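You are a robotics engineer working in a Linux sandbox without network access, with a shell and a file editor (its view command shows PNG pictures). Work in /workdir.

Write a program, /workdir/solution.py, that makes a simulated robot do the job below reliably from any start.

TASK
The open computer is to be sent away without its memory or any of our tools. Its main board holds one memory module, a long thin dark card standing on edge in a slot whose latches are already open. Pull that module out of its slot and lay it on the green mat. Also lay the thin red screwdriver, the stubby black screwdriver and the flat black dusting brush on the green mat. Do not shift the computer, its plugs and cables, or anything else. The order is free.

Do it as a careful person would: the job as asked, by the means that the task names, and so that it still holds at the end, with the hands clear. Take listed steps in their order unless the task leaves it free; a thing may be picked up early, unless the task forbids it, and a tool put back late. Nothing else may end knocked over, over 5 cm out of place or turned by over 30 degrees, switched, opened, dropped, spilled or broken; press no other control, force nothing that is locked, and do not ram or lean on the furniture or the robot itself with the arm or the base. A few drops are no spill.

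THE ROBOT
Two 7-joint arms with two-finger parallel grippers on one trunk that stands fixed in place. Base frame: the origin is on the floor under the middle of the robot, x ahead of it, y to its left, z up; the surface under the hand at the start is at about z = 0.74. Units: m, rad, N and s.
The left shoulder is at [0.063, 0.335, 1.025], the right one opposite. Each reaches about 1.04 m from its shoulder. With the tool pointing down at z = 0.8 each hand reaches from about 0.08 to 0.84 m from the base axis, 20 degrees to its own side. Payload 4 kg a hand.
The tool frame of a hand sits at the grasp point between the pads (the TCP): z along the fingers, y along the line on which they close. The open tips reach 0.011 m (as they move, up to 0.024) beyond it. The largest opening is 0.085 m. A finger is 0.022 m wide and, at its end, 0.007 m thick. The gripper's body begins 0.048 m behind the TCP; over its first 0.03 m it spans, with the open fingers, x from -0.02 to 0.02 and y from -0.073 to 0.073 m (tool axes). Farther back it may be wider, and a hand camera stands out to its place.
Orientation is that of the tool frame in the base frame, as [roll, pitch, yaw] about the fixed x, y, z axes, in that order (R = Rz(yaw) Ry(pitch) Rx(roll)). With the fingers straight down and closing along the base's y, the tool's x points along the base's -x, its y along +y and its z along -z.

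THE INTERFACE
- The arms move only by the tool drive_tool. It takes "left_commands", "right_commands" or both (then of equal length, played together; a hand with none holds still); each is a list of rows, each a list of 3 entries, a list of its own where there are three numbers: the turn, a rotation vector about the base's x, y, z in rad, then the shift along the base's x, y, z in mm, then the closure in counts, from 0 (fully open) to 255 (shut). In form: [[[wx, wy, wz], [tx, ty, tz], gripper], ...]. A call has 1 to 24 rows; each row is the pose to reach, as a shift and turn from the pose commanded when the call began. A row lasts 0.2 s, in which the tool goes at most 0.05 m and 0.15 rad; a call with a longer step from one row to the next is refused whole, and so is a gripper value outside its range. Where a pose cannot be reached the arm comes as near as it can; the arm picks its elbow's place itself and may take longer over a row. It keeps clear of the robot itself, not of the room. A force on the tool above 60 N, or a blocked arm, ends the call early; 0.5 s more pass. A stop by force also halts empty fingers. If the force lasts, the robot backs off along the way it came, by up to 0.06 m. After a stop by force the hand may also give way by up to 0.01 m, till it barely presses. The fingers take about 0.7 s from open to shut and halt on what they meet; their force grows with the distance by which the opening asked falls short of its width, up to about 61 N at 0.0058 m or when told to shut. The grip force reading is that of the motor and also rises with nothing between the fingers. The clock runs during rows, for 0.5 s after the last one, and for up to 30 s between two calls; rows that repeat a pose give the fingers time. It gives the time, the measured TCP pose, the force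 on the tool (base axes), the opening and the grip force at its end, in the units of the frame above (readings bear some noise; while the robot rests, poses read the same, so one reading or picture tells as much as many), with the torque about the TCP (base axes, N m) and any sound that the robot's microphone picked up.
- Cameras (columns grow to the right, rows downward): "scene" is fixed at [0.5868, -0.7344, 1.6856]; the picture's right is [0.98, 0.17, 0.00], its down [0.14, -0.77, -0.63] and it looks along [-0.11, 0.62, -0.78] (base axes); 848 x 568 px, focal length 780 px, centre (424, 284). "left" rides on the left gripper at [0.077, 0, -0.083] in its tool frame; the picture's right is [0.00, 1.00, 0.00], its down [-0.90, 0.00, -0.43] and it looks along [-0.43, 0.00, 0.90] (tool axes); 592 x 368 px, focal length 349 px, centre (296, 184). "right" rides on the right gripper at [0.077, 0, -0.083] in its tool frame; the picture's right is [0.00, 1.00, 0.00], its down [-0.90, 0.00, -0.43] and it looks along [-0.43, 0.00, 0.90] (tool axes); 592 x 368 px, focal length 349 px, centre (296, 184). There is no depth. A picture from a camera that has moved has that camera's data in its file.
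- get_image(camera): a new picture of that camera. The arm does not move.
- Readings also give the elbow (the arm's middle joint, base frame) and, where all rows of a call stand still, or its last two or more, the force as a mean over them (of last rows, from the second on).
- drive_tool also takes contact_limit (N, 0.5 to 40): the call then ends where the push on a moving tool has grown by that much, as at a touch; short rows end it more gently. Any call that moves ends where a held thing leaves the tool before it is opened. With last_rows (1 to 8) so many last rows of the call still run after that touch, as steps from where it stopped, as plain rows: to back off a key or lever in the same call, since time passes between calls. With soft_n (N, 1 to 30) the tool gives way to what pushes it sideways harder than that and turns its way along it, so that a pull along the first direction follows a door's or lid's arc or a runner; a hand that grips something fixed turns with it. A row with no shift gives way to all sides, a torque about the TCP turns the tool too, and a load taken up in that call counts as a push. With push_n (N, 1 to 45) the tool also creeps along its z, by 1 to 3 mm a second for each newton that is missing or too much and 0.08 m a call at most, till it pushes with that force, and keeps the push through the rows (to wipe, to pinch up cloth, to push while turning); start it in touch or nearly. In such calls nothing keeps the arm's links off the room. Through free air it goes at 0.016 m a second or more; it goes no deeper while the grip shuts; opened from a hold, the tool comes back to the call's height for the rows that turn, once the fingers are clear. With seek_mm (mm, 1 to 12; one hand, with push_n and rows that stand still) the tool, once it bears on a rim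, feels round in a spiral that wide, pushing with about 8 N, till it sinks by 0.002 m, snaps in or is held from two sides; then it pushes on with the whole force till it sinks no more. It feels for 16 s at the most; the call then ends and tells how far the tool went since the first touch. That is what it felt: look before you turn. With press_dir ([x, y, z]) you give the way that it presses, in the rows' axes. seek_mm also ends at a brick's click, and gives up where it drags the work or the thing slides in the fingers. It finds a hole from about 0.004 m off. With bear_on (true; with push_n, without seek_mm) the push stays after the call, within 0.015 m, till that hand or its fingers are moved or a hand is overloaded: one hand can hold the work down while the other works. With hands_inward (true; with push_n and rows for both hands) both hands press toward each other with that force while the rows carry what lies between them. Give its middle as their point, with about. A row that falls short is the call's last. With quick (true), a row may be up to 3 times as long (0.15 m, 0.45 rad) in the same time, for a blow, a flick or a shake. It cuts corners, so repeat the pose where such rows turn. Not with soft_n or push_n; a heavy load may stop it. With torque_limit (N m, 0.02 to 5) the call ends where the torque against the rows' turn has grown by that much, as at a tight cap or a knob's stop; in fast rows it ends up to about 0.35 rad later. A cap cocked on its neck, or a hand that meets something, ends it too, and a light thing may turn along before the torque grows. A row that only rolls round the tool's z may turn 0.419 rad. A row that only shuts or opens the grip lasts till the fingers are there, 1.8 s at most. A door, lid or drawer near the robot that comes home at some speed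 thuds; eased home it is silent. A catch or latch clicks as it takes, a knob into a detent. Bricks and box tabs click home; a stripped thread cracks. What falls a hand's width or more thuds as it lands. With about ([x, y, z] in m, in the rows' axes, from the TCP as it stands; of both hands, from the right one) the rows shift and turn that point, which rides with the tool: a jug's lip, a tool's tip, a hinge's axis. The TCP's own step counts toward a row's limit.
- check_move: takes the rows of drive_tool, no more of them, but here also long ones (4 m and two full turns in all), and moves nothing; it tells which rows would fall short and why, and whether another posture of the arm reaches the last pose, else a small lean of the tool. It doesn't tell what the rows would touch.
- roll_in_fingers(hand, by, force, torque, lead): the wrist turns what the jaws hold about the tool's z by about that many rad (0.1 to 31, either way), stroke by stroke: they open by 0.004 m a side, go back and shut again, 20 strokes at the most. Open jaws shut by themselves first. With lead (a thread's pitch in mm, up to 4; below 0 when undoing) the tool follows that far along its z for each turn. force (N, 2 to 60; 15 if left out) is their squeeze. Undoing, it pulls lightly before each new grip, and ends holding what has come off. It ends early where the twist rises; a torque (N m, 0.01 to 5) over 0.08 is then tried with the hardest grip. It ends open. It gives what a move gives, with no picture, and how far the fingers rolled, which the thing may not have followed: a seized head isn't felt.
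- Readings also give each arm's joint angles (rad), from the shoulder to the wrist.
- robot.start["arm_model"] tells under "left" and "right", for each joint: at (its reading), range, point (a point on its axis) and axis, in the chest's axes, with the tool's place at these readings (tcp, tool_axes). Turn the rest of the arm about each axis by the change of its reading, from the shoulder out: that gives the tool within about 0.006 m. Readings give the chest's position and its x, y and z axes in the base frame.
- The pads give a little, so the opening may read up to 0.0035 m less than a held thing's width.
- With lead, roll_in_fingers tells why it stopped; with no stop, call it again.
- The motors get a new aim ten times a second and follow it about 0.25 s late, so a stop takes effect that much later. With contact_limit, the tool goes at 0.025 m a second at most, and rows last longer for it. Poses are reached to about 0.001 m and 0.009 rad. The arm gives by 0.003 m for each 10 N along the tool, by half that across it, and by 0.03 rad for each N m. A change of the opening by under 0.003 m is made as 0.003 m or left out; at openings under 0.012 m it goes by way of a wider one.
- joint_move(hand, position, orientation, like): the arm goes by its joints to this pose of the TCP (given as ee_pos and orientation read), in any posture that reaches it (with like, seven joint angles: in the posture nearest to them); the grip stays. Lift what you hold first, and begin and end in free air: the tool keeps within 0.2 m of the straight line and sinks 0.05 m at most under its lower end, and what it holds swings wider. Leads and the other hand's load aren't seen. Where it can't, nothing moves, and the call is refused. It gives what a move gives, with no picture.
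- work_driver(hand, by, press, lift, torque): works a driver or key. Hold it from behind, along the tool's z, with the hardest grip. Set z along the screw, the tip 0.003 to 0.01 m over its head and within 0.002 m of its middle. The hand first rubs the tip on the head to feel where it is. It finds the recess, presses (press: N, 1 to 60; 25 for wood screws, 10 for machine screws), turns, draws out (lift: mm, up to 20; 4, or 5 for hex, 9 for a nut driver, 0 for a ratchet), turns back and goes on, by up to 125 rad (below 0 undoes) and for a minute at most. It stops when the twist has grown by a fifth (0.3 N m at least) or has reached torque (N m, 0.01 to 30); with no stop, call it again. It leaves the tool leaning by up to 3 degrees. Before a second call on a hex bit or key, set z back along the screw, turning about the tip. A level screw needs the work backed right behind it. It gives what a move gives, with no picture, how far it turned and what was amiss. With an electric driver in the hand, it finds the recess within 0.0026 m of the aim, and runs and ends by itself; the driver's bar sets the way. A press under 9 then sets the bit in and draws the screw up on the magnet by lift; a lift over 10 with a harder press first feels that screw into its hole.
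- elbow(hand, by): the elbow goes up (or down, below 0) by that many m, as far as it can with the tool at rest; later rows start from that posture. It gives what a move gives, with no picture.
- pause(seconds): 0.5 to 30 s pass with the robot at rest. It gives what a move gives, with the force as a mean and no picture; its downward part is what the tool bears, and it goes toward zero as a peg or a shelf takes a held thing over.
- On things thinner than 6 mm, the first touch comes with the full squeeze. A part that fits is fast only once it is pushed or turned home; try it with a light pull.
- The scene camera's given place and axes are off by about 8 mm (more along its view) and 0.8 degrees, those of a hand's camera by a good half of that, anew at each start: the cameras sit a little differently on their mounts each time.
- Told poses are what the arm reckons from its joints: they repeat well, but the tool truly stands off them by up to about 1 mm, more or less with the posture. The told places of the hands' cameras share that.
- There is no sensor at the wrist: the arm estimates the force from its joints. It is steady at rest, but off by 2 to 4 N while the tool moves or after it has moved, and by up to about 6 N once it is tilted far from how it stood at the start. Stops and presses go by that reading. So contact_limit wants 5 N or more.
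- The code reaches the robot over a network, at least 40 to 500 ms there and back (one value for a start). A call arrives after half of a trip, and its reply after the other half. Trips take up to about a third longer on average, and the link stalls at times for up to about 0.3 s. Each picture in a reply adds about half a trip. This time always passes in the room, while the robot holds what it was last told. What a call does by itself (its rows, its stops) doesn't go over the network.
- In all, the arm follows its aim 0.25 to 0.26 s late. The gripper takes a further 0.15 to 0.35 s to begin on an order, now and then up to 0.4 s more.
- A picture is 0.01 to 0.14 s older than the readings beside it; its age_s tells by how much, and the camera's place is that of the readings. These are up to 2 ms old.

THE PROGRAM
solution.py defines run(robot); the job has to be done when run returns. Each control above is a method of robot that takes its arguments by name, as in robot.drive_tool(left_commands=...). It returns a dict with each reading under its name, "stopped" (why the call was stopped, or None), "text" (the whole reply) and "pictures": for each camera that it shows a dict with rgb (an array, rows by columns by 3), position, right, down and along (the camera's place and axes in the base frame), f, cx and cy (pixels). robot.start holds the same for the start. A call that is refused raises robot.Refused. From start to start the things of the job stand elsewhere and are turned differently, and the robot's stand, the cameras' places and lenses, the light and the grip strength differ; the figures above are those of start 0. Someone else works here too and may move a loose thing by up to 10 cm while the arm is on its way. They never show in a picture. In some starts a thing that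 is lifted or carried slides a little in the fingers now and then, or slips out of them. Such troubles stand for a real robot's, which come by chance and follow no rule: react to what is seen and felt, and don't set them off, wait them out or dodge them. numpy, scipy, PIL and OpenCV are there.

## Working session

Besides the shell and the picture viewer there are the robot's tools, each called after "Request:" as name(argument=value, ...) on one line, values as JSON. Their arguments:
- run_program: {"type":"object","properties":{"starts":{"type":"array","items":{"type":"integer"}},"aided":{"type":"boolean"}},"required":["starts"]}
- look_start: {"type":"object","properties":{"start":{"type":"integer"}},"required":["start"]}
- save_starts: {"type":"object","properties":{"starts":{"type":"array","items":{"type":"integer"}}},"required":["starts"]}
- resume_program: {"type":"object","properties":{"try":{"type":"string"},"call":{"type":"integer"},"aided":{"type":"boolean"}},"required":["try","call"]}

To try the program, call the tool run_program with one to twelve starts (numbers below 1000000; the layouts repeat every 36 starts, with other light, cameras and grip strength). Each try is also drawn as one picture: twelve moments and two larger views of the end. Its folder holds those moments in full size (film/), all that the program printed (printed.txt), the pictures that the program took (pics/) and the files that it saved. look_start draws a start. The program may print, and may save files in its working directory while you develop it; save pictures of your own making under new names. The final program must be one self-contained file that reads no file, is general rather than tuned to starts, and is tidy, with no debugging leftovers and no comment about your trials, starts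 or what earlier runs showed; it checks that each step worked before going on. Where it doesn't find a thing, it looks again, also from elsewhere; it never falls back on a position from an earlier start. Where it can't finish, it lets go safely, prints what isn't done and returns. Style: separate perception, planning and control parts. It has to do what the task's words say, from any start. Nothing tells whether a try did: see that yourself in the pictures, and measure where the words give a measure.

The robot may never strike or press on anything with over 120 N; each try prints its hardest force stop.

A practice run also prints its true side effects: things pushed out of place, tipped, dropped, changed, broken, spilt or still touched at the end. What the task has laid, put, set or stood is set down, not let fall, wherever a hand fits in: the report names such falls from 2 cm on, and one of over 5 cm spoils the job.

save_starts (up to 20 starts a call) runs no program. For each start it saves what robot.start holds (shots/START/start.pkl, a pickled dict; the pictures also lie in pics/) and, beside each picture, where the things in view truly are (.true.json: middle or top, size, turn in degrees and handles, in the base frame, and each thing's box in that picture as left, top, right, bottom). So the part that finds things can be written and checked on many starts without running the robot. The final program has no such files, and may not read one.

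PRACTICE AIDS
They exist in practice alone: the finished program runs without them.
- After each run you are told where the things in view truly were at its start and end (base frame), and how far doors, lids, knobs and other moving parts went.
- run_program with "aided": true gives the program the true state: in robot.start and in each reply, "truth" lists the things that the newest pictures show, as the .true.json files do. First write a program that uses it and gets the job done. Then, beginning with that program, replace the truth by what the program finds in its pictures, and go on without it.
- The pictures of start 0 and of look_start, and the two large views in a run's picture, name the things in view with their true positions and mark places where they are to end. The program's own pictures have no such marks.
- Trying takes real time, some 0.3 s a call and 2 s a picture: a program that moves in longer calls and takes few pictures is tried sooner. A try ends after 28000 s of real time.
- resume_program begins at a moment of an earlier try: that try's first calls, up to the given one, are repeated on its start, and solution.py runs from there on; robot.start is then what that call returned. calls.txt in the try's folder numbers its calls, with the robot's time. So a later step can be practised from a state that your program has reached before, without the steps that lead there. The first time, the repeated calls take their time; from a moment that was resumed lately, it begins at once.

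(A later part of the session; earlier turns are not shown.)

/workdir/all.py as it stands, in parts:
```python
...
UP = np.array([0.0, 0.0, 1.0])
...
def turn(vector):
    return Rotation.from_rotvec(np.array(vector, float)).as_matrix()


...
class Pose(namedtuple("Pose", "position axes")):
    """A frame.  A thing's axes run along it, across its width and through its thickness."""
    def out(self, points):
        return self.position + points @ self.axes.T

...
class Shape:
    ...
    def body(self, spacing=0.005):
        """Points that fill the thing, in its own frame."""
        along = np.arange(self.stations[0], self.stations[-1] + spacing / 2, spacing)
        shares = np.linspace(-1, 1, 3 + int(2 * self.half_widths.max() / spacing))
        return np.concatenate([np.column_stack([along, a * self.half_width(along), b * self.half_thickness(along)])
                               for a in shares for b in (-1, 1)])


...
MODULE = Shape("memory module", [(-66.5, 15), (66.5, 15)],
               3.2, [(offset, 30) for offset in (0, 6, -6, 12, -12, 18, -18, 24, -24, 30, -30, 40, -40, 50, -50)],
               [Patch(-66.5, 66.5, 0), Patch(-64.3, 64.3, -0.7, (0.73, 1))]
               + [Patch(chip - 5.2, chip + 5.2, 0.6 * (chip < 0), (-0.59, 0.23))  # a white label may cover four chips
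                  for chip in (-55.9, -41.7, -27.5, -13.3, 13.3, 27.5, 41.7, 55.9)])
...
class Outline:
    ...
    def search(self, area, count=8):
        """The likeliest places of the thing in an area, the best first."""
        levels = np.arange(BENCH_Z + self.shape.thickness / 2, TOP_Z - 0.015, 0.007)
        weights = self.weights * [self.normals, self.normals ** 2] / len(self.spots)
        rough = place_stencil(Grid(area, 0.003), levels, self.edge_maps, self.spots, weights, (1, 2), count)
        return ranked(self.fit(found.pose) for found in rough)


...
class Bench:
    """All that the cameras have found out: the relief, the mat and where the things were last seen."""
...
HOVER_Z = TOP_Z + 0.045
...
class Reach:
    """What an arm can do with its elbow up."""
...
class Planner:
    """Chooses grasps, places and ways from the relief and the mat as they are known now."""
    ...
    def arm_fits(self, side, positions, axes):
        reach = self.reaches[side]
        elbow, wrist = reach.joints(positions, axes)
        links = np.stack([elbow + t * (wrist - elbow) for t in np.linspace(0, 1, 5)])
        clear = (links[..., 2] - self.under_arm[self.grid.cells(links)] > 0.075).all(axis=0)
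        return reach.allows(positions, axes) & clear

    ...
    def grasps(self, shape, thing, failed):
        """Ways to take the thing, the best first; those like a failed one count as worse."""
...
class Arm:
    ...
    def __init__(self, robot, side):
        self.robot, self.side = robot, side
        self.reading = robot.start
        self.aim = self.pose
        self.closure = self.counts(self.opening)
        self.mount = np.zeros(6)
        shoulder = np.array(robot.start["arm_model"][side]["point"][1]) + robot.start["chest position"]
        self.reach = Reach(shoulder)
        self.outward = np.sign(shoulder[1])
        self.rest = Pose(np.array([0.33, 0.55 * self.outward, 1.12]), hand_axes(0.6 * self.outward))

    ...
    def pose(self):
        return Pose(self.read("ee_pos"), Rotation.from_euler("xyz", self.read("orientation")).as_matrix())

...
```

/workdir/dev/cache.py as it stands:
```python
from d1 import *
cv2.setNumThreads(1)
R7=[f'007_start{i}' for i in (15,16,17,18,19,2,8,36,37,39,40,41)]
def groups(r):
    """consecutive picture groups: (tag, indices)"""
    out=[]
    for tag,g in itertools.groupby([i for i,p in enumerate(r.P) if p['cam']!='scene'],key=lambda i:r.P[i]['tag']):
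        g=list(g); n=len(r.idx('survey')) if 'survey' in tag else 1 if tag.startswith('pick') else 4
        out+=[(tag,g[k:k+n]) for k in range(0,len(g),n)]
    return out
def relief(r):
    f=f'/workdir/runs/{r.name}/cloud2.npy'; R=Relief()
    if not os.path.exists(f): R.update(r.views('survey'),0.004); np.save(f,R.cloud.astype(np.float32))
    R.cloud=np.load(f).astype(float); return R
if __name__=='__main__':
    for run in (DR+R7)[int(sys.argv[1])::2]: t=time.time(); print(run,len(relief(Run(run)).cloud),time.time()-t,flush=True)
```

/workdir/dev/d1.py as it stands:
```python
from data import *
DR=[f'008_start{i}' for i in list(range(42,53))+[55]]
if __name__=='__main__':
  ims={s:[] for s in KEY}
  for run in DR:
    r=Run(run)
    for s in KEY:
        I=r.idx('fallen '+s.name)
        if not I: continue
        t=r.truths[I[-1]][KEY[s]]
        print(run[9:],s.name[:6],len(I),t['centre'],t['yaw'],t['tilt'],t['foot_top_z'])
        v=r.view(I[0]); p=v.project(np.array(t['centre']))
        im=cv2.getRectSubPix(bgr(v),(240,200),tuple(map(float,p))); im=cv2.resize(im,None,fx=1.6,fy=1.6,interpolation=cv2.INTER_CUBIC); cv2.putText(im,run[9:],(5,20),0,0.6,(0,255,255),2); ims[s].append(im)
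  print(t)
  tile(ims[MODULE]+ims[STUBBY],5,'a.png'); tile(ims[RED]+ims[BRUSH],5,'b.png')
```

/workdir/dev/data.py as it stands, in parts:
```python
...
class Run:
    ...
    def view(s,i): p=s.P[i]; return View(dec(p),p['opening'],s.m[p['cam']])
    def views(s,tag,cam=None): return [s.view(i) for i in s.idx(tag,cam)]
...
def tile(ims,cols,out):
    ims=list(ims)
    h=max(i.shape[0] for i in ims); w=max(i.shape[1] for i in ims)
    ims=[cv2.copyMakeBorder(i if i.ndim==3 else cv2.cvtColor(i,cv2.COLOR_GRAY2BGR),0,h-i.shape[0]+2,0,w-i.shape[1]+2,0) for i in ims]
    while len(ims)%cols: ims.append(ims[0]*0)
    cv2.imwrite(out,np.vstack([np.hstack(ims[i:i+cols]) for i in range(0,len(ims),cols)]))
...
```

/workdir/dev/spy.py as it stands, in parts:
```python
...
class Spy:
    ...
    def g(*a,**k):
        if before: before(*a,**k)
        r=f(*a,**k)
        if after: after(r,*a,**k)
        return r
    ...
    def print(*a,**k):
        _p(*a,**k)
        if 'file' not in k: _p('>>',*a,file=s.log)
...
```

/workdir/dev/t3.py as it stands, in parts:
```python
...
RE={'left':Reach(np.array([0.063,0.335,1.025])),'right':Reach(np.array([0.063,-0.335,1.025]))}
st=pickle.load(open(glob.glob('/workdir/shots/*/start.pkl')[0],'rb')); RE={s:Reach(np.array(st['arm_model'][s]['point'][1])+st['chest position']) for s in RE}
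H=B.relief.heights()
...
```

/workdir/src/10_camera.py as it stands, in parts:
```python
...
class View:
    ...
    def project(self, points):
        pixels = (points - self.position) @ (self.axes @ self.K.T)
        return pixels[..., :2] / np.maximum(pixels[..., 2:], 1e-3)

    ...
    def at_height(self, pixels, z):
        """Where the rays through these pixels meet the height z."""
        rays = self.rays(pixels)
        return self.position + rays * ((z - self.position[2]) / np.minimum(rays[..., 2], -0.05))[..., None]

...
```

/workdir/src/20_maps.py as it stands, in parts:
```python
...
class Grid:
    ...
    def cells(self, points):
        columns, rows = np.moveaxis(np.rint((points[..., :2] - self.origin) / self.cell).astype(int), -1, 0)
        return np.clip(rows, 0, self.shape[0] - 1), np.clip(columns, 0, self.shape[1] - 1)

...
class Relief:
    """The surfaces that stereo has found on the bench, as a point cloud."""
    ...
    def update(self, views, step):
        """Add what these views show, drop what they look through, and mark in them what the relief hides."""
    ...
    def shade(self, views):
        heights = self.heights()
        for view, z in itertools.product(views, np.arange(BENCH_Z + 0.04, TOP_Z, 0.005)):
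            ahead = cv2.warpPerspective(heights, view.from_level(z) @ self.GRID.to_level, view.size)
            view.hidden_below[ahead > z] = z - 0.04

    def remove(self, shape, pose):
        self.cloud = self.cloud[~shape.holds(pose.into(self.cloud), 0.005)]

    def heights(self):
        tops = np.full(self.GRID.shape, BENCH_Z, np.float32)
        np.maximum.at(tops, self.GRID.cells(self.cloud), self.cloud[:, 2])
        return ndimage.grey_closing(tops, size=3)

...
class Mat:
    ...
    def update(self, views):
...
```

```bash
cd /workdir/dev && ./lg 010_start77 200 | grep -v "^confirms True\|^-- set\|^-- carry"
```

```text
===== dusting brush
-- survey
mounts [[-2.3, 5.7, -1.6, -0.6, 9.3, 7.8], [1.2, -0.6, -0.6, -4.2, -0.2, 5.8]] mat [0.726 0.231 0.742] 0.124
search 0.81 [0.6677, -0.3077, 0.9066] yaw 76 sl -0 r 0 | 0.37 [0.7359, -0.268, 0.9125] yaw 163 sl -3 r 0 | 0.37 [0.6613, -0.357, 0.9035] yaw -92 sl -4 r -1
-- close dusting brush
search 0.86 [0.6679, -0.308, 0.9068] yaw 76 sl -0 r 0 | 0.39 [0.613, -0.317, 0.8656] yaw -91 sl -0 r 0 | 0.39 [0.6839, -0.2477, 0.9074] yaw -106 sl -3 r 0
located dusting brush [0.6679, -0.308, 0.9068] yaw 76 sl -0 r 0
plan ('right', 3.59, 0.89, 'pitch', 10, [0.034, -0.0, 0.021], 0.048, '[0.688, 0.156, 0.746] yaw -135 sl 0 r 0', 1.003)
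-- pick dusting brush
    TRUTH dusting brush [0.685, -0.251, 0.907] 77.0 0 [0.903, 0.911]
confirms False 0.04
>> dusting brush: it is no longer seen where it was
-- close dusting brush
search 0.86 [0.6852, -0.2515, 0.9061] yaw 77 sl -0 r 1 | 0.46 [0.6983, -0.1896, 0.9038] yaw -101 sl -0 r -2 | 0.38 [0.6136, -0.3166, 0.8674] yaw -91 sl -2 r -0
-- close dusting brush
search 0.85 [0.685, -0.2517, 0.907] yaw 77 sl -0 r 1 | 0.46 [0.6977, -0.1907, 0.906] yaw -101 sl -0 r 1 | 0.35 [0.6412, -0.1839, 0.9056] yaw -10 sl 0 r -0
located dusting brush [0.685, -0.2517, 0.907] yaw 77 sl -0 r 1
plan ('right', 3.95, 1.24, 'pitch', 10, [0.034, 0.0, 0.021], 0.048, '[0.688, 0.156, 0.746] yaw -135 sl 0 r 0', 1.006)
-- pick dusting brush
>> dusting brush: TEST DROP
-- close dusting brush
    TRUTH dusting brush [0.675, -0.175, 0.907] 108.0 0 [0.903, 0.911]
search 0.83 [0.675, -0.1755, 0.9072] yaw 108 sl -1 r -0 | 0.41 [0.6562, -0.116, 0.9088] yaw -72 sl -4 r -0 | 0.33 [0.6263, -0.1554, 0.9031] yaw 95 sl 0 r -0
-- close dusting brush
search 0.85 [0.6748, -0.1752, 0.9051] yaw 108 sl -2 r 0 | 0.44 [0.6555, -0.1155, 0.9057] yaw -71 sl -4 r 0 | 0.33 [0.6271, -0.1742, 0.9051] yaw 95 sl 0 r -0
located dusting brush [0.6748, -0.1752, 0.9051] yaw 108 sl -2 r 0
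plan ('left', 1.99, 1.93, 'pitch', 20, [0.038, -0.0, 0.022], 0.048, '[0.688, 0.276, 0.746] yaw 150 sl 0 r 0', 1.002)
-- close dusting brush
search 0.84 [0.6749, -0.174, 0.9071] yaw 108 sl -0 r 0 | 0.40 [0.6551, -0.1147, 0.9074] yaw -70 sl -3 r 1 | 0.30 [0.6027, -0.1373, 0.9038] yaw 19 sl -0 r 0
located dusting brush [0.6749, -0.174, 0.9071] yaw 108 sl -0 r 0
plan ('left', 2.08, 2.52, 'pitch', 25, [0.04, -0.0, 0.022], 0.048, '[0.688, 0.276, 0.746] yaw 150 sl 0 r 0', 1.013)
-- pick dusting brush
-- close dusting brush
    TRUTH dusting brush [0.689, 0.273, 0.746] 147.0 0 [0.742, 0.75]
search 0.80 [0.6883, 0.2732, 0.7458] yaw 147 sl -0 r -0 | 0.42 [0.6364, 0.3078, 0.746] yaw -35 sl -0 r 1 | 0.32 [0.5919, 0.3381, 0.7431] yaw -35 sl 0 r 0
located dusting brush [0.6883, 0.2732, 0.7458] yaw 147 sl -0 r -0
===== stubby black screwdriver
search 0.57 [0.4114, -0.0703, 0.9077] yaw -39 sl -6 r 0 | 0.44 [0.6737, -0.2827, 0.908] yaw -99 sl 0 r 0 | 0.40 [0.6833, -0.243, 0.9066] yaw 74 sl -0 r 0
-- close stubby black screwdriver
search 0.69 [0.4119, -0.0691, 0.9081] yaw -39 sl -3 r -0 | 0.35 [0.3709, -0.1222, 0.9001] yaw 101 sl 6 r 0 | 0.34 [0.4046, -0.1278, 0.9005] yaw 12 sl 9 r 0
located stubby black screwdriver [0.4119, -0.0691, 0.9081] yaw -39 sl -3 r -0
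plan ('left', 2.06, 2.51, 'pitch', 15, [-0.038, -0.0, 0.015], 0.053, '[0.776, 0.308, 0.7595] yaw 15 sl 0 r 0', 1.021)
-- pick stubby black screwdriver
>> stubby black screwdriver: TEST DROP
-- close stubby black screwdriver
    TRUTH stubby screwdriver [0.399, 0.182, 0.754] -162.0 78 [0.728, 0.781]
search 0.43 [0.6675, 0.2876, 0.7471] yaw -30 sl 1 r -0 | 0.43 [0.6327, 0.3095, 0.7463] yaw 143 sl -1 r -0 | 0.42 [0.6028, 0.0866, 0.747] yaw 86 sl -2 r 0
-- far stubby black screwdriver
search 0.44 [0.6678, 0.2872, 0.747] yaw -30 sl 0 r -0 | 0.43 [0.6328, 0.3089, 0.7462] yaw 146 sl -0 r -0 | 0.35 [0.6908, 0.2707, 0.7487] yaw -31 sl 0 r -0
-- close stubby black screwdriver
search 0.43 [0.6666, 0.2882, 0.7517] yaw -29 sl 0 r -0 | 0.41 [0.6324, 0.3097, 0.7486] yaw 146 sl 0 r 0 | 0.32 [0.6899, 0.27, 0.7454] yaw -34 sl -7 r -0
-- resurvey
mounts [[-2.3, 5.7, -1.6, -0.6, 9.3, 7.8], [1.2, -0.6, -0.6, -4.2, -0.2, 5.8]] mat [0.726 0.231 0.742] 0.124
search 0.53 [0.3982, 0.1859, 0.7531] yaw -168 sl -3 r -0 | 0.45 [0.6674, 0.2865, 0.747] yaw -32 sl 0 r 0 | 0.43 [0.6323, 0.3079, 0.745] yaw 150 sl -0 r -0
-- close stubby black screwdriver
search 0.62 [0.3991, 0.1845, 0.7538] yaw -169 sl -2 r 0 | 0.30 [0.4388, 0.1937, 0.7544] yaw 16 sl -2 r 0 | 0.22 [0.5024, 0.1582, 0.7407] yaw 172 sl 0 r 0
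located stubby black screwdriver [0.3991, 0.1845, 0.7538] yaw -169 sl -2 r 0
plan ('left', 0.66, 0.46, 'pitch', 0, [-0.026, 0.0, 0.013], 0.053, '[0.688, 0.188, 0.7595] yaw -165 sl 0 r 0', 0.865)
-- close stubby black screwdriver
search 0.59 [0.3983, 0.1861, 0.7543] yaw -168 sl -1 r 0 | 0.28 [0.4371, 0.1977, 0.7576] yaw 24 sl -0 r 0 | 0.24 [0.5546, 0.2997, 0.7604] yaw -103 sl 0 r -0
located stubby black screwdriver [0.3983, 0.1861, 0.7543] yaw -168 sl -1 r 0
plan ('left', -0.11, 0.19, 'pitch', 0, [-0.026, 0.0, 0.013], 0.053, '[0.688, 0.188, 0.7595] yaw -165 sl 0 r 0', 0.865)
-- pick stubby black screwdriver
-- close stubby black screwdriver
    TRUTH stubby screwdriver [0.689, 0.184, 0.756] -157.0 78 [0.73, 0.783]
search 0.70 [0.6886, 0.1878, 0.7569] yaw -164 sl -1 r 0 | 0.44 [0.667, 0.2876, 0.7478] yaw -28 sl 0 r -0 | 0.43 [0.632, 0.3089, 0.7473] yaw 147 sl 0 r 0
located stubby black screwdriver [0.6886, 0.1878, 0.7569] yaw -164 sl -1 r 0
===== thin red screwdriver
search 0.69 [0.4443, -0.2304, 0.8084] yaw -90 sl -0 r 0 | 0.25 [0.5438, -0.1985, 0.8183] yaw 118 sl -0 r -0 | 0.19 [0.7893, -0.5627, 0.9004] yaw 93 sl 0 r -0
-- close thin red screwdriver
search 0.71 [0.4448, -0.2289, 0.8082] yaw -90 sl 0 r 0 | 0.31 [0.546, -0.2262, 0.8159] yaw 130 sl -0 r -0 | 0.30 [0.5462, -0.1989, 0.8187] yaw -57 sl 0 r 0
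located thin red screwdriver [0.4448, -0.2289, 0.8082] yaw -90 sl 0 r 0
plan ('left', 0.06, 0.48, 'pitch', 5, [-0.002, 0.0, 0.019], 0.03, '[0.768, 0.292, 0.748] yaw -30 sl 0 r 0', 0.996)
-- pick thin red screwdriver
>> thin red screwdriver: TEST DROP
-- close thin red screwdriver
    TRUTH small red screwdriver [0.492, -0.166, 0.776] 176.0 119 [0.759, 0.794]
search 0.55 [0.4976, -0.1875, 0.7821] yaw 105 sl -0 r -0 | 0.33 [0.5445, -0.2239, 0.8155] yaw -51 sl -0 r 0 | 0.29 [0.5454, -0.197, 0.8172] yaw -57 sl 0 r 0
-- close thin red screwdriver
search 0.65 [0.4977, -0.186, 0.7737] yaw -75 sl -0 r 0 | 0.26 [0.5477, -0.2012, 0.8182] yaw 121 sl -2 r -0 | 0.25 [0.5447, -0.2251, 0.8187] yaw 127 sl -0 r -0
located thin red screwdriver [0.4977, -0.186, 0.7737] yaw -75 sl -0 r 0
plan None
>> thin red screwdriver: no way to bring it to the mat has been found
===== memory module
standing 0.79 [0.5101, -0.215, 0.7731] yaw 90 sl 0 r 90 | 0.77 [0.5101, -0.214, 0.7731] yaw 90 sl 0 r 90 | 0.11 [0.5511, -0.1527, 0.7783] yaw 118 sl 0 r 90
-- close memory module
standing 0.80 [0.511, -0.212, 0.7733] yaw 90 sl 0 r 90 | 0.21 [0.5519, -0.1518, 0.7782] yaw 119 sl 0 r 90 | 0.19 [0.5513, -0.1496, 0.7772] yaw 121 sl 0 r 90
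located memory module [0.511, -0.212, 0.7733] yaw 90 sl 0 r 90
plan ('left', 9.4, 9.47, 'pitch', 10, [0.022, 0.026, -0.0], 0.01, '[0.808, 0.252, 0.7436] yaw 75 sl 0 r 0', 1.003)
-- pick memory module
>> memory module: TEST DROP
-- close memory module
    TRUTH four gigabyte memory module [0.629, 0.105, 0.746] 0.0 94 [0.742, 0.75]
    TRUTH small red screwdriver [0.49, -0.167, 0.776] 179.0 119 [0.759, 0.794]
standing 0.00 [0.6552, -0.0815, 0.8013] yaw 1 sl 0 r 90 | 0.00 [0.6552, -0.0815, 0.8013] yaw 1 sl 0 r 90 | 0.00 [0.6581, -0.0816, 0.8013] yaw 1 sl 0 r 90
search 0.66 [0.6281, 0.1051, 0.7457] yaw 76 sl -0 r 0 | 0.63 [0.5993, 0.1003, 0.7432] yaw 90 sl -0 r -2 | 0.40 [0.5993, 0.1283, 0.7432] yaw 89 sl 2 r -0
-- close memory module
standing 0.01 [0.7227, 0.1947, 0.7561] yaw -168 sl 0 r 90 | 0.01 [0.7237, 0.1947, 0.7563] yaw -168 sl 0 r 90 | 0.00 [0.6925, 0.196, 0.751] yaw 41 sl 0 r 90
search 0.63 [0.5992, 0.1006, 0.7428] yaw 90 sl -0 r -0 | 0.62 [0.6281, 0.1052, 0.7455] yaw 76 sl -0 r -0 | 0.39 [0.5994, 0.1286, 0.7427] yaw 89 sl 2 r 0
located memory module [0.6281, 0.1052, 0.7455] yaw 76 sl -0 r -0
plan ('left', 0.37, 0.01, 'pitch', 0, [0.0, -0.0, 0.022], 0.048, '[0.768, 0.292, 0.7436] yaw 150 sl 0 r 0', 0.99)
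-- pick memory module
>> memory module: the fingers shut to 0 mm
-- close memory module
    TRUTH four gigabyte memory module [0.643, 0.101, 0.744] -97.0 90 [0.742, 0.745]
standing 0.00 [0.6928, 0.193, 0.7523] yaw 49 sl 0 r 90 | 0.00 [0.7052, 0.1989, 0.7549] yaw 28 sl 0 r 90 | 0.00 [0.694, 0.195, 0.7522] yaw 48 sl 0 r 90
search 0.76 [0.5993, 0.1006, 0.7425] yaw 90 sl 0 r -0 | 0.61 [0.6423, 0.1014, 0.7429] yaw 79 sl -0 r -0 | 0.38 [0.5996, 0.1424, 0.7418] yaw 90 sl -0 r -0
located memory module [0.6423, 0.1014, 0.7429] yaw 79 sl -0 r -0
plan ('left', 0.36, 0.01, 'pitch', 0, [-0.0, 0.0, 0.022], 0.048, '[0.768, 0.292, 0.7436] yaw 150 sl 0 r 0', 0.99)
-- pick memory module
>> memory module: the fingers shut to 0 mm
-- close memory module
    TRUTH four gigabyte memory module [0.64, 0.101, 0.744] -97.0 90 [0.742, 0.745]
standing 0.00 [0.6894, 0.1817, 0.7543] yaw 34 sl 0 r 90 | 0.00 [0.6988, 0.1878, 0.7543] yaw 34 sl 0 r 90 | 0.00 [0.6994, 0.1883, 0.7545] yaw 34 sl 0 r 90
search 0.75 [0.5983, 0.1005, 0.7425] yaw 89 sl -0 r -0 | 0.62 [0.6393, 0.1017, 0.7429] yaw 80 sl 0 r -0 | 0.35 [0.5989, 0.1693, 0.7399] yaw 90 sl -1 r 0
located memory module [0.6393, 0.1017, 0.7429] yaw 80 sl 0 r -0
plan ('left', 0.82, 0.5, 'pitch', 0, [0.012, -0.0, 0.022], 0.048, '[0.776, 0.276, 0.7436] yaw 135 sl 0 r 0', 0.865)
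-- pick memory module
>> memory module: the fingers shut to 0 mm
-- close memory module
standing 0.00 [0.6957, 0.1908, 0.7532] yaw 43 sl 0 r 90 | 0.00 [0.6956, 0.1898, 0.7533] yaw 42 sl 0 r 90 | 0.00 [0.6952, 0.1902, 0.7533] yaw 43 sl 0 r 90
search 0.76 [0.5984, 0.1006, 0.7427] yaw 89 sl -0 r -0 | 0.62 [0.6394, 0.1018, 0.7428] yaw 80 sl 0 r -1 | 0.35 [0.599, 0.1696, 0.74] yaw 89 sl -1 r 0
located memory module [0.6394, 0.1018, 0.7428] yaw 80 sl 0 r -1
plan ('left', 1.01, 0.66, 'pitch', 0, [0.0, -0.0, 0.022], 0.039, '[0.768, 0.292, 0.7436] yaw 150 sl 0 r 0', 0.991)
-- pick memory module
>> memory module: the fingers shut to 0 mm
-- close memory module
standing 0.01 [0.7031, 0.1957, 0.7554] yaw 21 sl 0 r 90 | 0.00 [0.6945, 0.1925, 0.7553] yaw 22 sl 0 r 90 | 0.00 [0.7037, 0.1969, 0.7552] yaw 24 sl 0 r 90
search 0.76 [0.5978, 0.1005, 0.742] yaw 89 sl -0 r -1 | 0.62 [0.6403, 0.1017, 0.7431] yaw 80 sl 0 r -1 | 0.38 [0.5987, 0.1424, 0.7417] yaw 89 sl 0 r 0
located memory module [0.6403, 0.1017, 0.7431] yaw 80 sl 0 r -1
plan ('left', 0.94, 0.51, 'pitch', 0, [-0.012, -0.0, 0.022], 0.048, '[0.768, 0.292, 0.7436] yaw -30 sl 0 r 0', 0.991)
-- pick memory module
>> memory module: the fingers shut to 0 mm
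-- close memory module
standing 0.00 [0.7052, 0.1963, 0.7552] yaw 21 sl 0 r 90 | 0.00 [0.7063, 0.1905, 0.7557] yaw 12 sl 0 r 90 | 0.00 [0.7005, 0.1948, 0.7551] yaw 22 sl 0 r 90
search 0.76 [0.598, 0.1005, 0.7424] yaw 89 sl -0 r -0 | 0.62 [0.6404, 0.1017, 0.7425] yaw 81 sl 0 r -1 | 0.34 [0.5989, 0.1693, 0.7405] yaw 89 sl -1 r 0
located memory module [0.6404, 0.1017, 0.7425] yaw 81 sl 0 r -1
plan ('left', 1.09, 1.39, 'pitch', -5, [0.026, 0.0, 0.023], 0.048, '[0.792, 0.26, 0.7436] yaw 120 sl 0 r 0', 0.864)
-- pick memory module
>> memory module: the fingers shut to 0 mm
-- close memory module
    TRUTH four gigabyte memory module [0.634, 0.102, 0.744] 173.0 90 [0.742, 0.745]
standing 0.01 [0.7016, 0.1937, 0.7558] yaw 19 sl 0 r 90 | 0.00 [0.7016, 0.1891, 0.7549] yaw 33 sl 0 r 90 | 0.00 [0.7012, 0.1889, 0.7548] yaw 32 sl 0 r 90
search 0.75 [0.5955, 0.1005, 0.7423] yaw 88 sl -0 r -0 | 0.62 [0.6331, 0.1025, 0.7426] yaw 82 sl 0 r -0 | 0.46 [0.5967, 0.1284, 0.7419] yaw 87 sl 0 r 0
-- close memory module
standing 0.01 [0.6976, 0.1935, 0.7523] yaw 19 sl 0 r 90 | 0.00 [0.6925, 0.1932, 0.7507] yaw 39 sl 0 r 90 | 0.00 [0.6952, 0.195, 0.7504] yaw 39 sl 0 r 90
search 0.76 [0.5956, 0.1005, 0.7427] yaw 88 sl 0 r -0 | 0.62 [0.633, 0.1025, 0.7432] yaw 82 sl 0 r 0 | 0.38 [0.629, 0.0758, 0.7449] yaw 82 sl -0 r 0
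located memory module [0.5956, 0.1005, 0.7427] yaw 88 sl 0 r -0
>> The dusting brush lies on the mat.
>> The stubby black screwdriver lies on the mat.
>> NOT DONE: the thin red screwdriver has not been seen on the mat.
>> The memory module lies on the mat.
cpu 710.575371045
```

View /workdir/runs/010_start77/film.png

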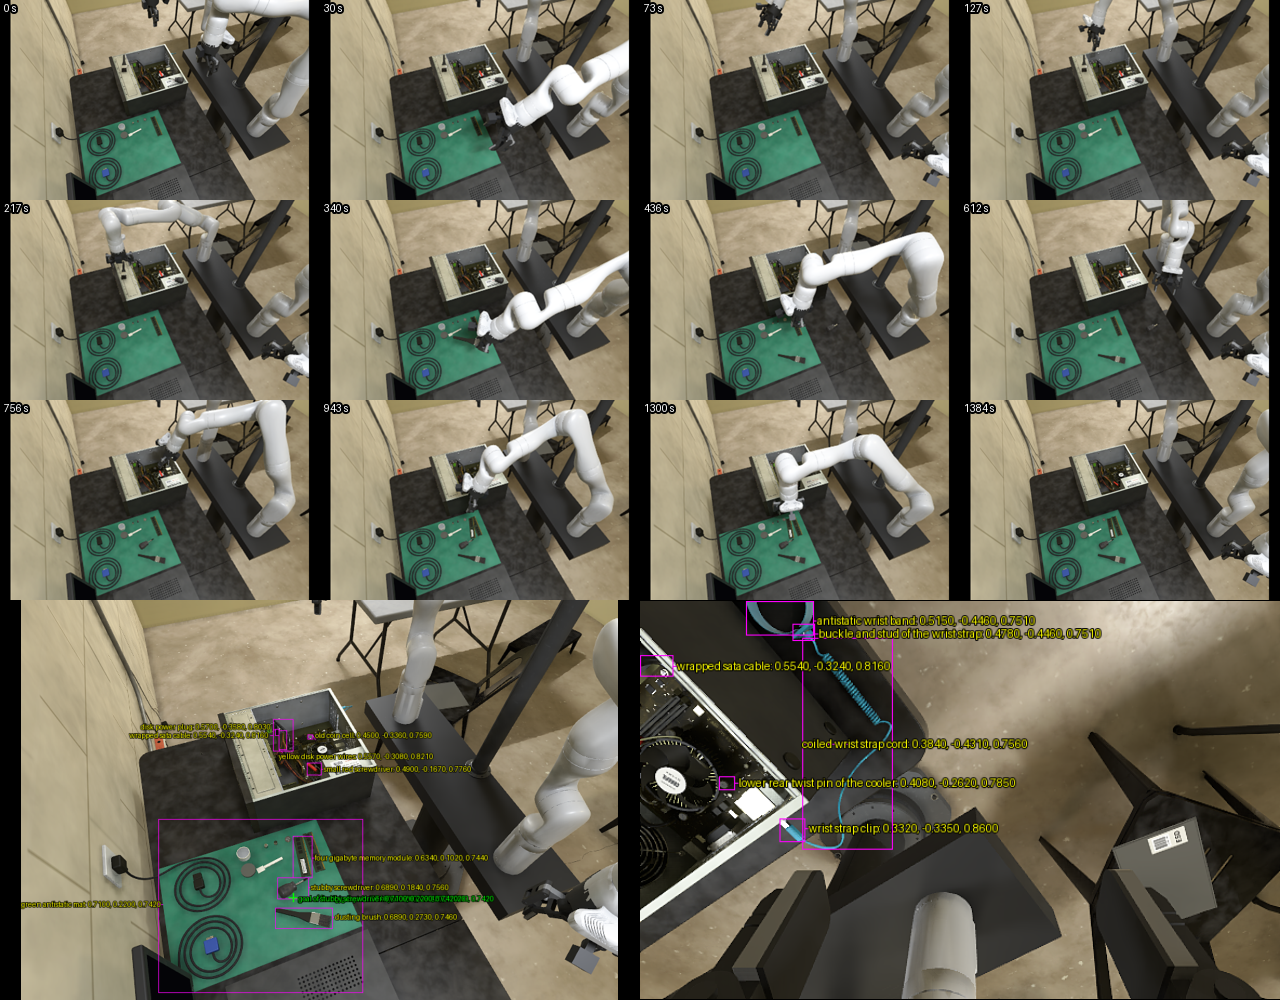

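```bash
cd /workdir/dev && for s in 74 76 78 79 81 83; do echo "######## $s"; ./lg 010_start$s 130 | grep "^>>\|^located\|^plan\|TRUTH" | awk '/brush/{next} {print}' | grep -v "lies on the mat" | sed 's/located //; s/screwdriver //; s/four gigabyte //; s/memory //; s/, .\[0.*//' | awk '/TEST DROP/{on=1} on{print}' | uniq | head -44; done
```

```text
######## 74
>> stubby black screwdriver: TEST DROP
    TRUTH stubby [0.42, -0.05, 0.91] 28.0 100 [0.885, 0.934]
stubby black [0.4157, -0.0487, 0.9102] yaw 35 sl 1 r 0
plan ('left', -0.31, 0.08, 'pitch', 0, [-0.026, 0.0, 0.013], 0.053
>> stubby black screwdriver: stopped in row 4 (left hand): the held thing left the tool; the commanded pose is now the measured on
    TRUTH stubby [0.418, -0.058, 0.91] 32.0 100 [0.885, 0.934]
stubby black [0.4137, -0.0575, 0.9092] yaw 39 sl -0 r 0
plan ('left', -0.25, 0.13, 'pitch', 0, [-0.026, 0.0, 0.013], 0.053
    TRUTH stubby [0.766, 0.251, 0.756] 69.0 100 [0.729, 0.783]
stubby black [0.7624, 0.2491, 0.7552] yaw 77 sl -1 r -0
thin red [0.3929, -0.2305, 0.8081] yaw -90 sl -0 r 0
plan ('left', -0.21, 0.19, 'pitch', 0, [0.0, 0.0, 0.018], 0.03
>> thin red screwdriver: TEST DROP
    TRUTH small red [0.409, -0.204, 0.807] -6.0 60 [0.799, 0.815]
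thin red [0.4051, -0.2267, 0.8081] yaw -97 sl 0 r 0
plan ('left', -0.39, 0.0, 'pitch', 0, [0.0, 0.0, 0.018], 0.03
    TRUTH small red [0.599, 0.234, 0.747] 45.0 60 [0.739, 0.755]
thin red [0.6133, 0.2168, 0.7456] yaw -45 sl -0 r -0
module [0.4592, -0.2131, 0.7731] yaw 90 sl 0 r 90
plan ('left', 9.62, 9.26, 'pitch', -5, [0.048, 0.025, -0.0], 0.01
>> module: TEST DROP
    TRUTH module [0.451, -0.215, 0.766] 180.0 114 [0.757, 0.774]
module [0.4497, -0.2163, 0.7653] yaw -92 sl -0 r 32
plan ('left', 37.38, 37.17, 'pitch', 10, [-0.054, 0.005, 0.019], 0.048
>> module: the hand met something on its way down
module [0.4497, -0.2164, 0.7653] yaw -92 sl -0 r 33
plan None
>> module: no way to bring it to the mat has been found
>> NOT DONE: the module has not been seen on the mat.
######## 76
>> stubby black screwdriver: TEST DROP
    TRUTH stubby [0.592, -0.142, 0.762] -47.0 129 [0.725, 0.798]
>> stubby black screwdriver: it is nowhere to be seen
thin red [0.3941, -0.2287, 0.8078] yaw -90 sl -0 r 0
plan ('left', 0.19, 0.19, 'pitch', 0, [-0.0, 0.0, 0.018], 0.03
thin red [0.3947, -0.2294, 0.8095] yaw -90 sl -0 r 0
plan ('left', -0.47, 0.03, 'pitch', 0, [-0.0, 0.0, 0.018], 0.03
>> thin red screwdriver: TEST DROP
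    TRUTH small red [0.577, 0.202, 0.747] 40.0 60 [0.739, 0.755]
    TRUTH stubby [0.591, -0.143, 0.761] -46.0 133 [0.723, 0.799]
thin red [0.5902, 0.1855, 0.7474] yaw -50 sl 0 r -0
module [0.4609, -0.213, 0.7749] yaw 90 sl 0 r 90
plan ('left', 6.39, 6.83, 'pitch', -5, [0.048, 0.025, 0.0], 0.01
>> module: TEST DROP
    TRUTH module [0.527, -0.104, 0.757] -71.0 90 [0.749, 0.765]
module [0.5258, -0.1039, 0.757] yaw 109 sl -5 r -1
plan None
>> module: no way to bring it to the mat has been found
>> NOT DONE: the stubby black has not been seen on the mat.
>> NOT DONE: the module has not been seen on the mat.
######## 78
>> stubby black screwdriver: TEST DROP
    TRUTH stubby [0.376, -0.003, 0.756] -168.0 64 [0.73, 0.783]
stubby black [0.3751, -0.005, 0.7553] yaw -162 sl -2 r -0
plan None
>> stubby black screwdriver: no way to bring it to the mat has been found
thin red [0.4442, -0.2283, 0.8083] yaw 90 sl -0 r 0
plan ('left', 0.73, 0.68, 'pitch', 5, [0.002, 0.0, 0.019], 0.03
thin red [0.4451, -0.2299, 0.8076] yaw -90 sl -0 r 0
plan ('left', 0.08, 0.51, 'pitch', 5, [-0.002, 0.0, 0.019], 0.03
>> thin red screwdriver: TEST DROP
    TRUTH small red [0.71, 0.288, 0.747] 71.0 60 [0.739, 0.755]
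thin red [0.7308, 0.2812, 0.744] yaw 162 sl 0 r -0
module [0.5111, -0.213, 0.7733] yaw 90 sl 0 r 90
plan ('right', 8.4, 7.14, 'pitch', -5, [0.048, 0.025, 0.0], 0.01
module [0.5104, -0.21, 0.7723] yaw 90 sl 0 r 90
plan ('right', 5.26, 4.5, 'pitch', -5, [0.048, 0.025, 0.0], 0.01
>> module: stopped in row 4 (right hand): the held thing left the tool; the commanded pose is now the measured one
    TRUTH module [0.522, -0.213, 0.771] 0.0 52 [0.76, 0.782]
module [0.5209, -0.2121, 0.7685] yaw 90 sl 0 r -38
plan None
>> module: no way to bring it to the mat has been found
>> NOT DONE: the stubby black has not been seen on the mat.
>> NOT DONE: the module has not been seen on the mat.
######## 79
>> stubby black screwdriver: TEST DROP
    TRUTH stubby [0.379, -0.084, 0.911] 41.0 0 [0.895, 0.928]
stubby black [0.378, -0.085, 0.9078] yaw 39 sl -3 r 0
plan ('left', 0.56, 1.02, 'pitch', 10, [-0.036, 0.0, 0.014], 0.053
    TRUTH stubby [0.696, 0.277, 0.758] 91.0 0 [0.742, 0.775]
stubby black [0.6956, 0.2766, 0.7529] yaw 91 sl -1 r -0
thin red [0.3947, -0.2293, 0.8067] yaw -90 sl -0 r 0
plan ('left', 0.21, 0.52, 'pitch', 0, [-0.0, 0.0, 0.018], 0.03
>> thin red screwdriver: TEST DROP
    TRUTH small red [0.346, -0.211, 0.768] 4.0 60 [0.756, 0.78]
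thin red [0.3437, -0.2328, 0.7702] yaw -94 sl 0 r 0
plan None
>> thin red screwdriver: no way to bring it to the mat has been found
module [0.4607, -0.211, 0.7708] yaw 90 sl 0 r 90
plan ('left', 7.85, 7.86, 'pitch', 0, [0.05, 0.024, 0.0], 0.01
>> module: TEST DROP
    TRUTH module [0.658, 0.08, 0.746] -80.0 100 [0.742, 0.751]
module [0.6582, 0.0807, 0.744] yaw 10 sl -0 r -0
plan ('left', -0.04, 0.16, 'pitch', 0, [-0.0, 0.0, 0.022], 0.048
    TRUTH module [0.719, 0.186, 0.746] -45.0 101 [0.742, 0.751]
module [0.7187, 0.1872, 0.7451] yaw 45 sl 0 r 0
>> NOT DONE: the thin red has not been seen on the mat.
######## 81
>> stubby black screwdriver: TEST DROP
    TRUTH stubby [0.275, -0.012, 0.753] -161.0 114 [0.721, 0.785]
>> stubby black screwdriver: it is nowhere to be seen
thin red [0.346, -0.2289, 0.8084] yaw -90 sl 0 r -0
plan ('left', 0.06, 0.05, 'pitch', 0, [-0.0, -0.0, 0.018], 0.03
thin red [0.3456, -0.2308, 0.8059] yaw -90 sl 0 r 0
plan ('left', 0.06, 0.55, 'pitch', 5, [-0.002, 0.0, 0.019], 0.03
>> thin red screwdriver: TEST DROP
    TRUTH small red [0.348, -0.216, 0.807] -41.0 60 [0.799, 0.815]
thin red [0.3331, -0.234, 0.8056] yaw -131 sl 0 r -0
plan ('left', -0.19, 0.25, 'pitch', 0, [0.0, -0.0, 0.018], 0.03
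>> thin red screwdriver: stopped in row 5 (left hand): the held thing left the tool; the commanded pose is now the measured one
    TRUTH small red [0.489, -0.279, 0.752] -107.0 61 [0.735, 0.77]
>> thin red screwdriver: it is nowhere to be seen
module [0.4122, -0.211, 0.7743] yaw 90 sl 0 r 90
plan ('left', 4.51, 4.3, 'pitch', 0, [0.04, 0.024, 0.0], 0.01
module [0.4121, -0.213, 0.7715] yaw 90 sl 0 r 90
plan ('left', 4.14, 4.44, 'pitch', 0, [0.05, 0.024, 0.0], 0.01
>> module: TEST DROP
    TRUTH module [0.411, -0.215, 0.775] 0.0 2 [0.758, 0.792]
module [0.4122, -0.2152, 0.7734] yaw 90 sl 0 r 90
plan ('left', 4.89, 5.18, 'pitch', 0, [0.04, 0.024, 0.0], 0.01
    TRUTH module [0.694, 0.252, 0.744] -28.0 90 [0.742, 0.745]
module [0.6956, 0.2524, 0.7423] yaw -95 sl 0 r -0
>> NOT DONE: the stubby black has not been seen on the mat.
>> NOT DONE: the thin red has not been seen on the mat.
######## 83
>> stubby black screwdriver: TEST DROP
    TRUTH stubby [0.717, 0.322, 0.751] 40.0 154 [0.719, 0.784]
stubby black [0.7183, 0.3205, 0.7542] yaw 37 sl -0 r 0
thin red [0.3947, -0.2297, 0.8094] yaw -90 sl 0 r 0
plan ('left', -0.47, 0.02, 'pitch', 0, [-0.0, 0.0, 0.018], 0.03
>> thin red screwdriver: TEST DROP
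    TRUTH small red [0.323, -0.217, 0.786] 163.0 120 [0.77, 0.801]
thin red [0.3217, -0.2374, 0.7825] yaw 90 sl 0 r 0
plan None
>> thin red screwdriver: no way to bring it to the mat has been found
module [0.4607, -0.212, 0.7732] yaw 90 sl 0 r 90
plan ('left', 5.16, 5.58, 'pitch', 0, [0.05, 0.024, 0.0], 0.01
>> module: TEST DROP
    TRUTH module [0.54, -0.082, 0.771] 42.0 89 [0.748, 0.794]
module [0.5406, -0.0827, 0.7704] yaw -133 sl 19 r 0
plan ('left', 12.51, 12.94, 'pitch', -15, [0.056, -0.0, 0.024], 0.048
    TRUTH module [0.583, 0.259, 0.744] 21.0 90 [0.742, 0.745]
module [0.5833, 0.2592, 0.7432] yaw -90 sl -0 r -0
>> NOT DONE: the thin red has not been seen on the mat.
```

```bash
cd /workdir/dev && cat e6.py | head -20; cat > rp.py <<'E'
# replay: rebuild the bench at each plan call of a run from its log and pictures
from cache import *
import re,copy
def parse_pose(t):
    m=re.search(r'\[([^\]]*)\] yaw (\S+) sl (\S+) r (\S+)',t); p=np.array(eval(m[1])); y,s,r=np.radians([float(m[i]) for i in(2,3,4)])
    return Pose(p,turn(y*UP)@turn((0,-s,0))@turn((np.arcsin(np.clip(np.sin(r)/np.cos(s),-1,1)),0,0)))
def shape_of(t): return [s for s in KEY if s.name in t][0]
if __name__=='__main__':
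  for run in sys.argv[2:][int(sys.argv[1])::2]:
    r=Run(run); B=Bench(); B.relief=relief(r); V=r.views('survey'); B.relief.shade(V); B.mat.update(V); del V
    G={I[-1]:(t,I) for t,I in groups(r)}; out=[]
    for l in open(f'/workdir/runs/{run}/log.txt'):
        if l.startswith('  pic'):
            i=int(l.split()[1])
            if i in G and G[i][0].startswith(('close','far')) and 'brush' not in G[i][0]:
                V=[r.view(k) for k in G[i][1]]
                if V[0].at_height(V[0].K[:2,2],0.75)[1]<B.mat.middle[1]-0.08: B.relief.update(V,0.012*(0.21 if G[i][0][0]=='c' else 0.38))
        if l.startswith('located'):
            s=shape_of(l); th=parse_pose(l); B.relief.remove(s,th)
        if l.startswith('plan'): out.append(dict(shape=s.name,thing=tuple(th),pic=i,line=l[:40],heights=B.relief.heights(),mat=copy.deepcopy(B.mat.__dict__),cloud=B.relief.cloud[norm(B.relief.cloud-th.position,axis=1)<0.25].astype(np.float32) if 'None' in l or s is MODULE else None))
    pickle.dump(out,open(f'/workdir/runs/{run}/plans.pkl','wb')); print(run,len(out),flush=True)
E
time ./par rp.py 010_start{74,76,77,78,79,83,81}
```

```text
from e1 import *
def him(R,c,h=0.15):
    H=R.heights(); (r0,r1),(c0,c1)=R.GRID.cells(np.array([c-h,c+h])); im=cv2.applyColorMap(np.clip((H[r0:r1,c0:c1]-0.73)/0.21*255,0,255).astype(np.uint8),cv2.COLORMAP_TURBO)
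    return cv2.resize(im[::-1],None,fx=2,fy=2,interpolation=0)
if __name__=='__main__':
  ims=[]
  for f in sorted(glob.glob('/workdir/runs/00[78]*/cloud2_*.npy'))[:46:2]+['/workdir/runs/008_start47/cloud2_76.npy']:
    run=f.split('/')[3]; i=int(f.split('_')[-1][:-4]); r=Run(run); R=Relief(); R.cloud=without_strays(np.load(f).astype(float)); im=him(R,r.true(MODULE,i+3).position); cv2.putText(im,f'{run[9:]} {i} {r.P[i]["cam"][0]}',(5,20),0,0.6,(255,255,255),2); ims.append(im)
  tile(ims,6,'a.png')
Still running in the background as job /tmp/bash_jobs.1000/d6aae69b51d7 (pid 4699).
```

```bash
cd /workdir/dev && cat o0 o1; cat > t4.py <<'E'
from rp import *
st=pickle.load(open(glob.glob('/workdir/shots/*/start.pkl')[0],'rb')); RE={s:Reach(np.array(st['arm_model'][s]['point'][1])+st['chest position']) for s in ('left','right')}
def cases(pat='010_*',only='None'):
    for f in sorted(glob.glob(f'/workdir/runs/{pat}/plans.pkl')):
        for c in pickle.load(open(f,'rb')):
            if only in c['line']: c['run']=f.split('/')[3]; c['s']=shape_of(c['shape']); c['th']=Pose(*c['thing']); yield c
def planner(c):
    B=Bench(); B.mat.__dict__.update(c['mat']); B.relief.heights=lambda:c['heights']
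    if c['cloud'] is not None: B.relief.cloud=c['cloud']
    return Planner(B,RE)
def him(H,c,h=0.1):
    (r0,r1),(c0,c1)=Relief.GRID.cells(np.array([c-h,c+h])); im=cv2.applyColorMap(np.clip((H[r0:r1,c0:c1]-0.73)/0.21*255,0,255).astype(np.uint8),cv2.COLORMAP_TURBO)
    return cv2.resize(im[::-1],(368,368),interpolation=0)
def show(c,g=None):
    r=Run(c['run']); v=r.view(c['pic']); s,th=c['s'],c['th']
    im=cv2.resize(cv2.getRectSubPix(bgr(v),(300,300),tuple(map(float,v.project(th.position)))),(368,368),interpolation=cv2.INTER_CUBIC); cv2.putText(im,c['run'][9:],(5,20),0,0.6,(0,255,255),2)
    h=him(c['heights'],th.position)
    for p in th.out(s.body(0.01)): cv2.circle(h,(int(184+(p[0]-th.position[0])*1840),int(184-(p[1]-th.position[1])*1840)),1,(255,255,255))
    return [im,h]
if __name__=='__main__':
  ims=[]
  for c in cases():
    P=planner(c); G=P.grasps(c['s'],c['th'],[]); g=G[0]
    print(c['run'],c['shape'],c['th'].position,[(round(g.cost,1),round(np.degrees(g.pitch)),g.pose.axes[:,2].round(1).tolist(),[bool(P.arm_fits(sd,np.array([g.pose.position,g.pose.at_height(HOVER_Z-.01).position]),g.pose.axes).all()) for sd in RE]) for g in G[:2]])
    ims+=show(c)
  tile(ims,4,'a.png')
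E
python t4.py
```

```text
010_start74 12
010_start77 16
010_start79 9
010_start81 11
010_start76 9
010_start78 10
010_start83 8
010_start74 memory module [ 0.4497 -0.2164  0.7653] [(np.float64(41.7), 10, [0.3, -0.2, -0.9], [True, True]), (np.float64(48.4), 10, [0.0, -0.2, -1.0], [True, True])]
010_start76 memory module [ 0.5258 -0.1039  0.757 ] [(np.float64(44.2), 15, [-0.0, 0.2, -1.0], [False, True]), (np.float64(44.3), -5, [0.0, 0.0, -1.0], [True, True])]
010_start77 thin red screwdriver [ 0.4977 -0.186   0.7737] [(np.float64(46.4), -10, [-0.0, 0.2, -1.0], [False, True]), (np.float64(47.1), -15, [-0.1, 0.2, -1.0], [False, True])]
010_start78 stubby black screwdriver [ 0.3751 -0.005   0.7553] [(np.float64(34.9), 45, [-0.5, -0.5, -0.6], [False, False]), (np.float64(35.0), -45, [-0.5, -0.5, -0.6], [True, False])]
010_start78 memory module [ 0.5209 -0.2121  0.7685] [(np.float64(42.7), 20, [0.4, 0.3, -0.9], [False, True]), (np.float64(46.8), 15, [0.4, 0.3, -0.9], [False, True])]
010_start79 thin red screwdriver [ 0.3437 -0.2328  0.7702] [(np.float64(83.2), 20, [-0.4, 0.4, -0.8], [False, True]), (np.float64(83.6), 30, [-0.4, 0.5, -0.8], [False, True])]
010_start83 thin red screwdriver [ 0.3217 -0.2374  0.7825] [(np.float64(167.1), 30, [-0.4, 0.5, -0.8], [False, True]), (np.float64(167.4), 30, [-0.4, 0.5, -0.8], [False, True])]
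```

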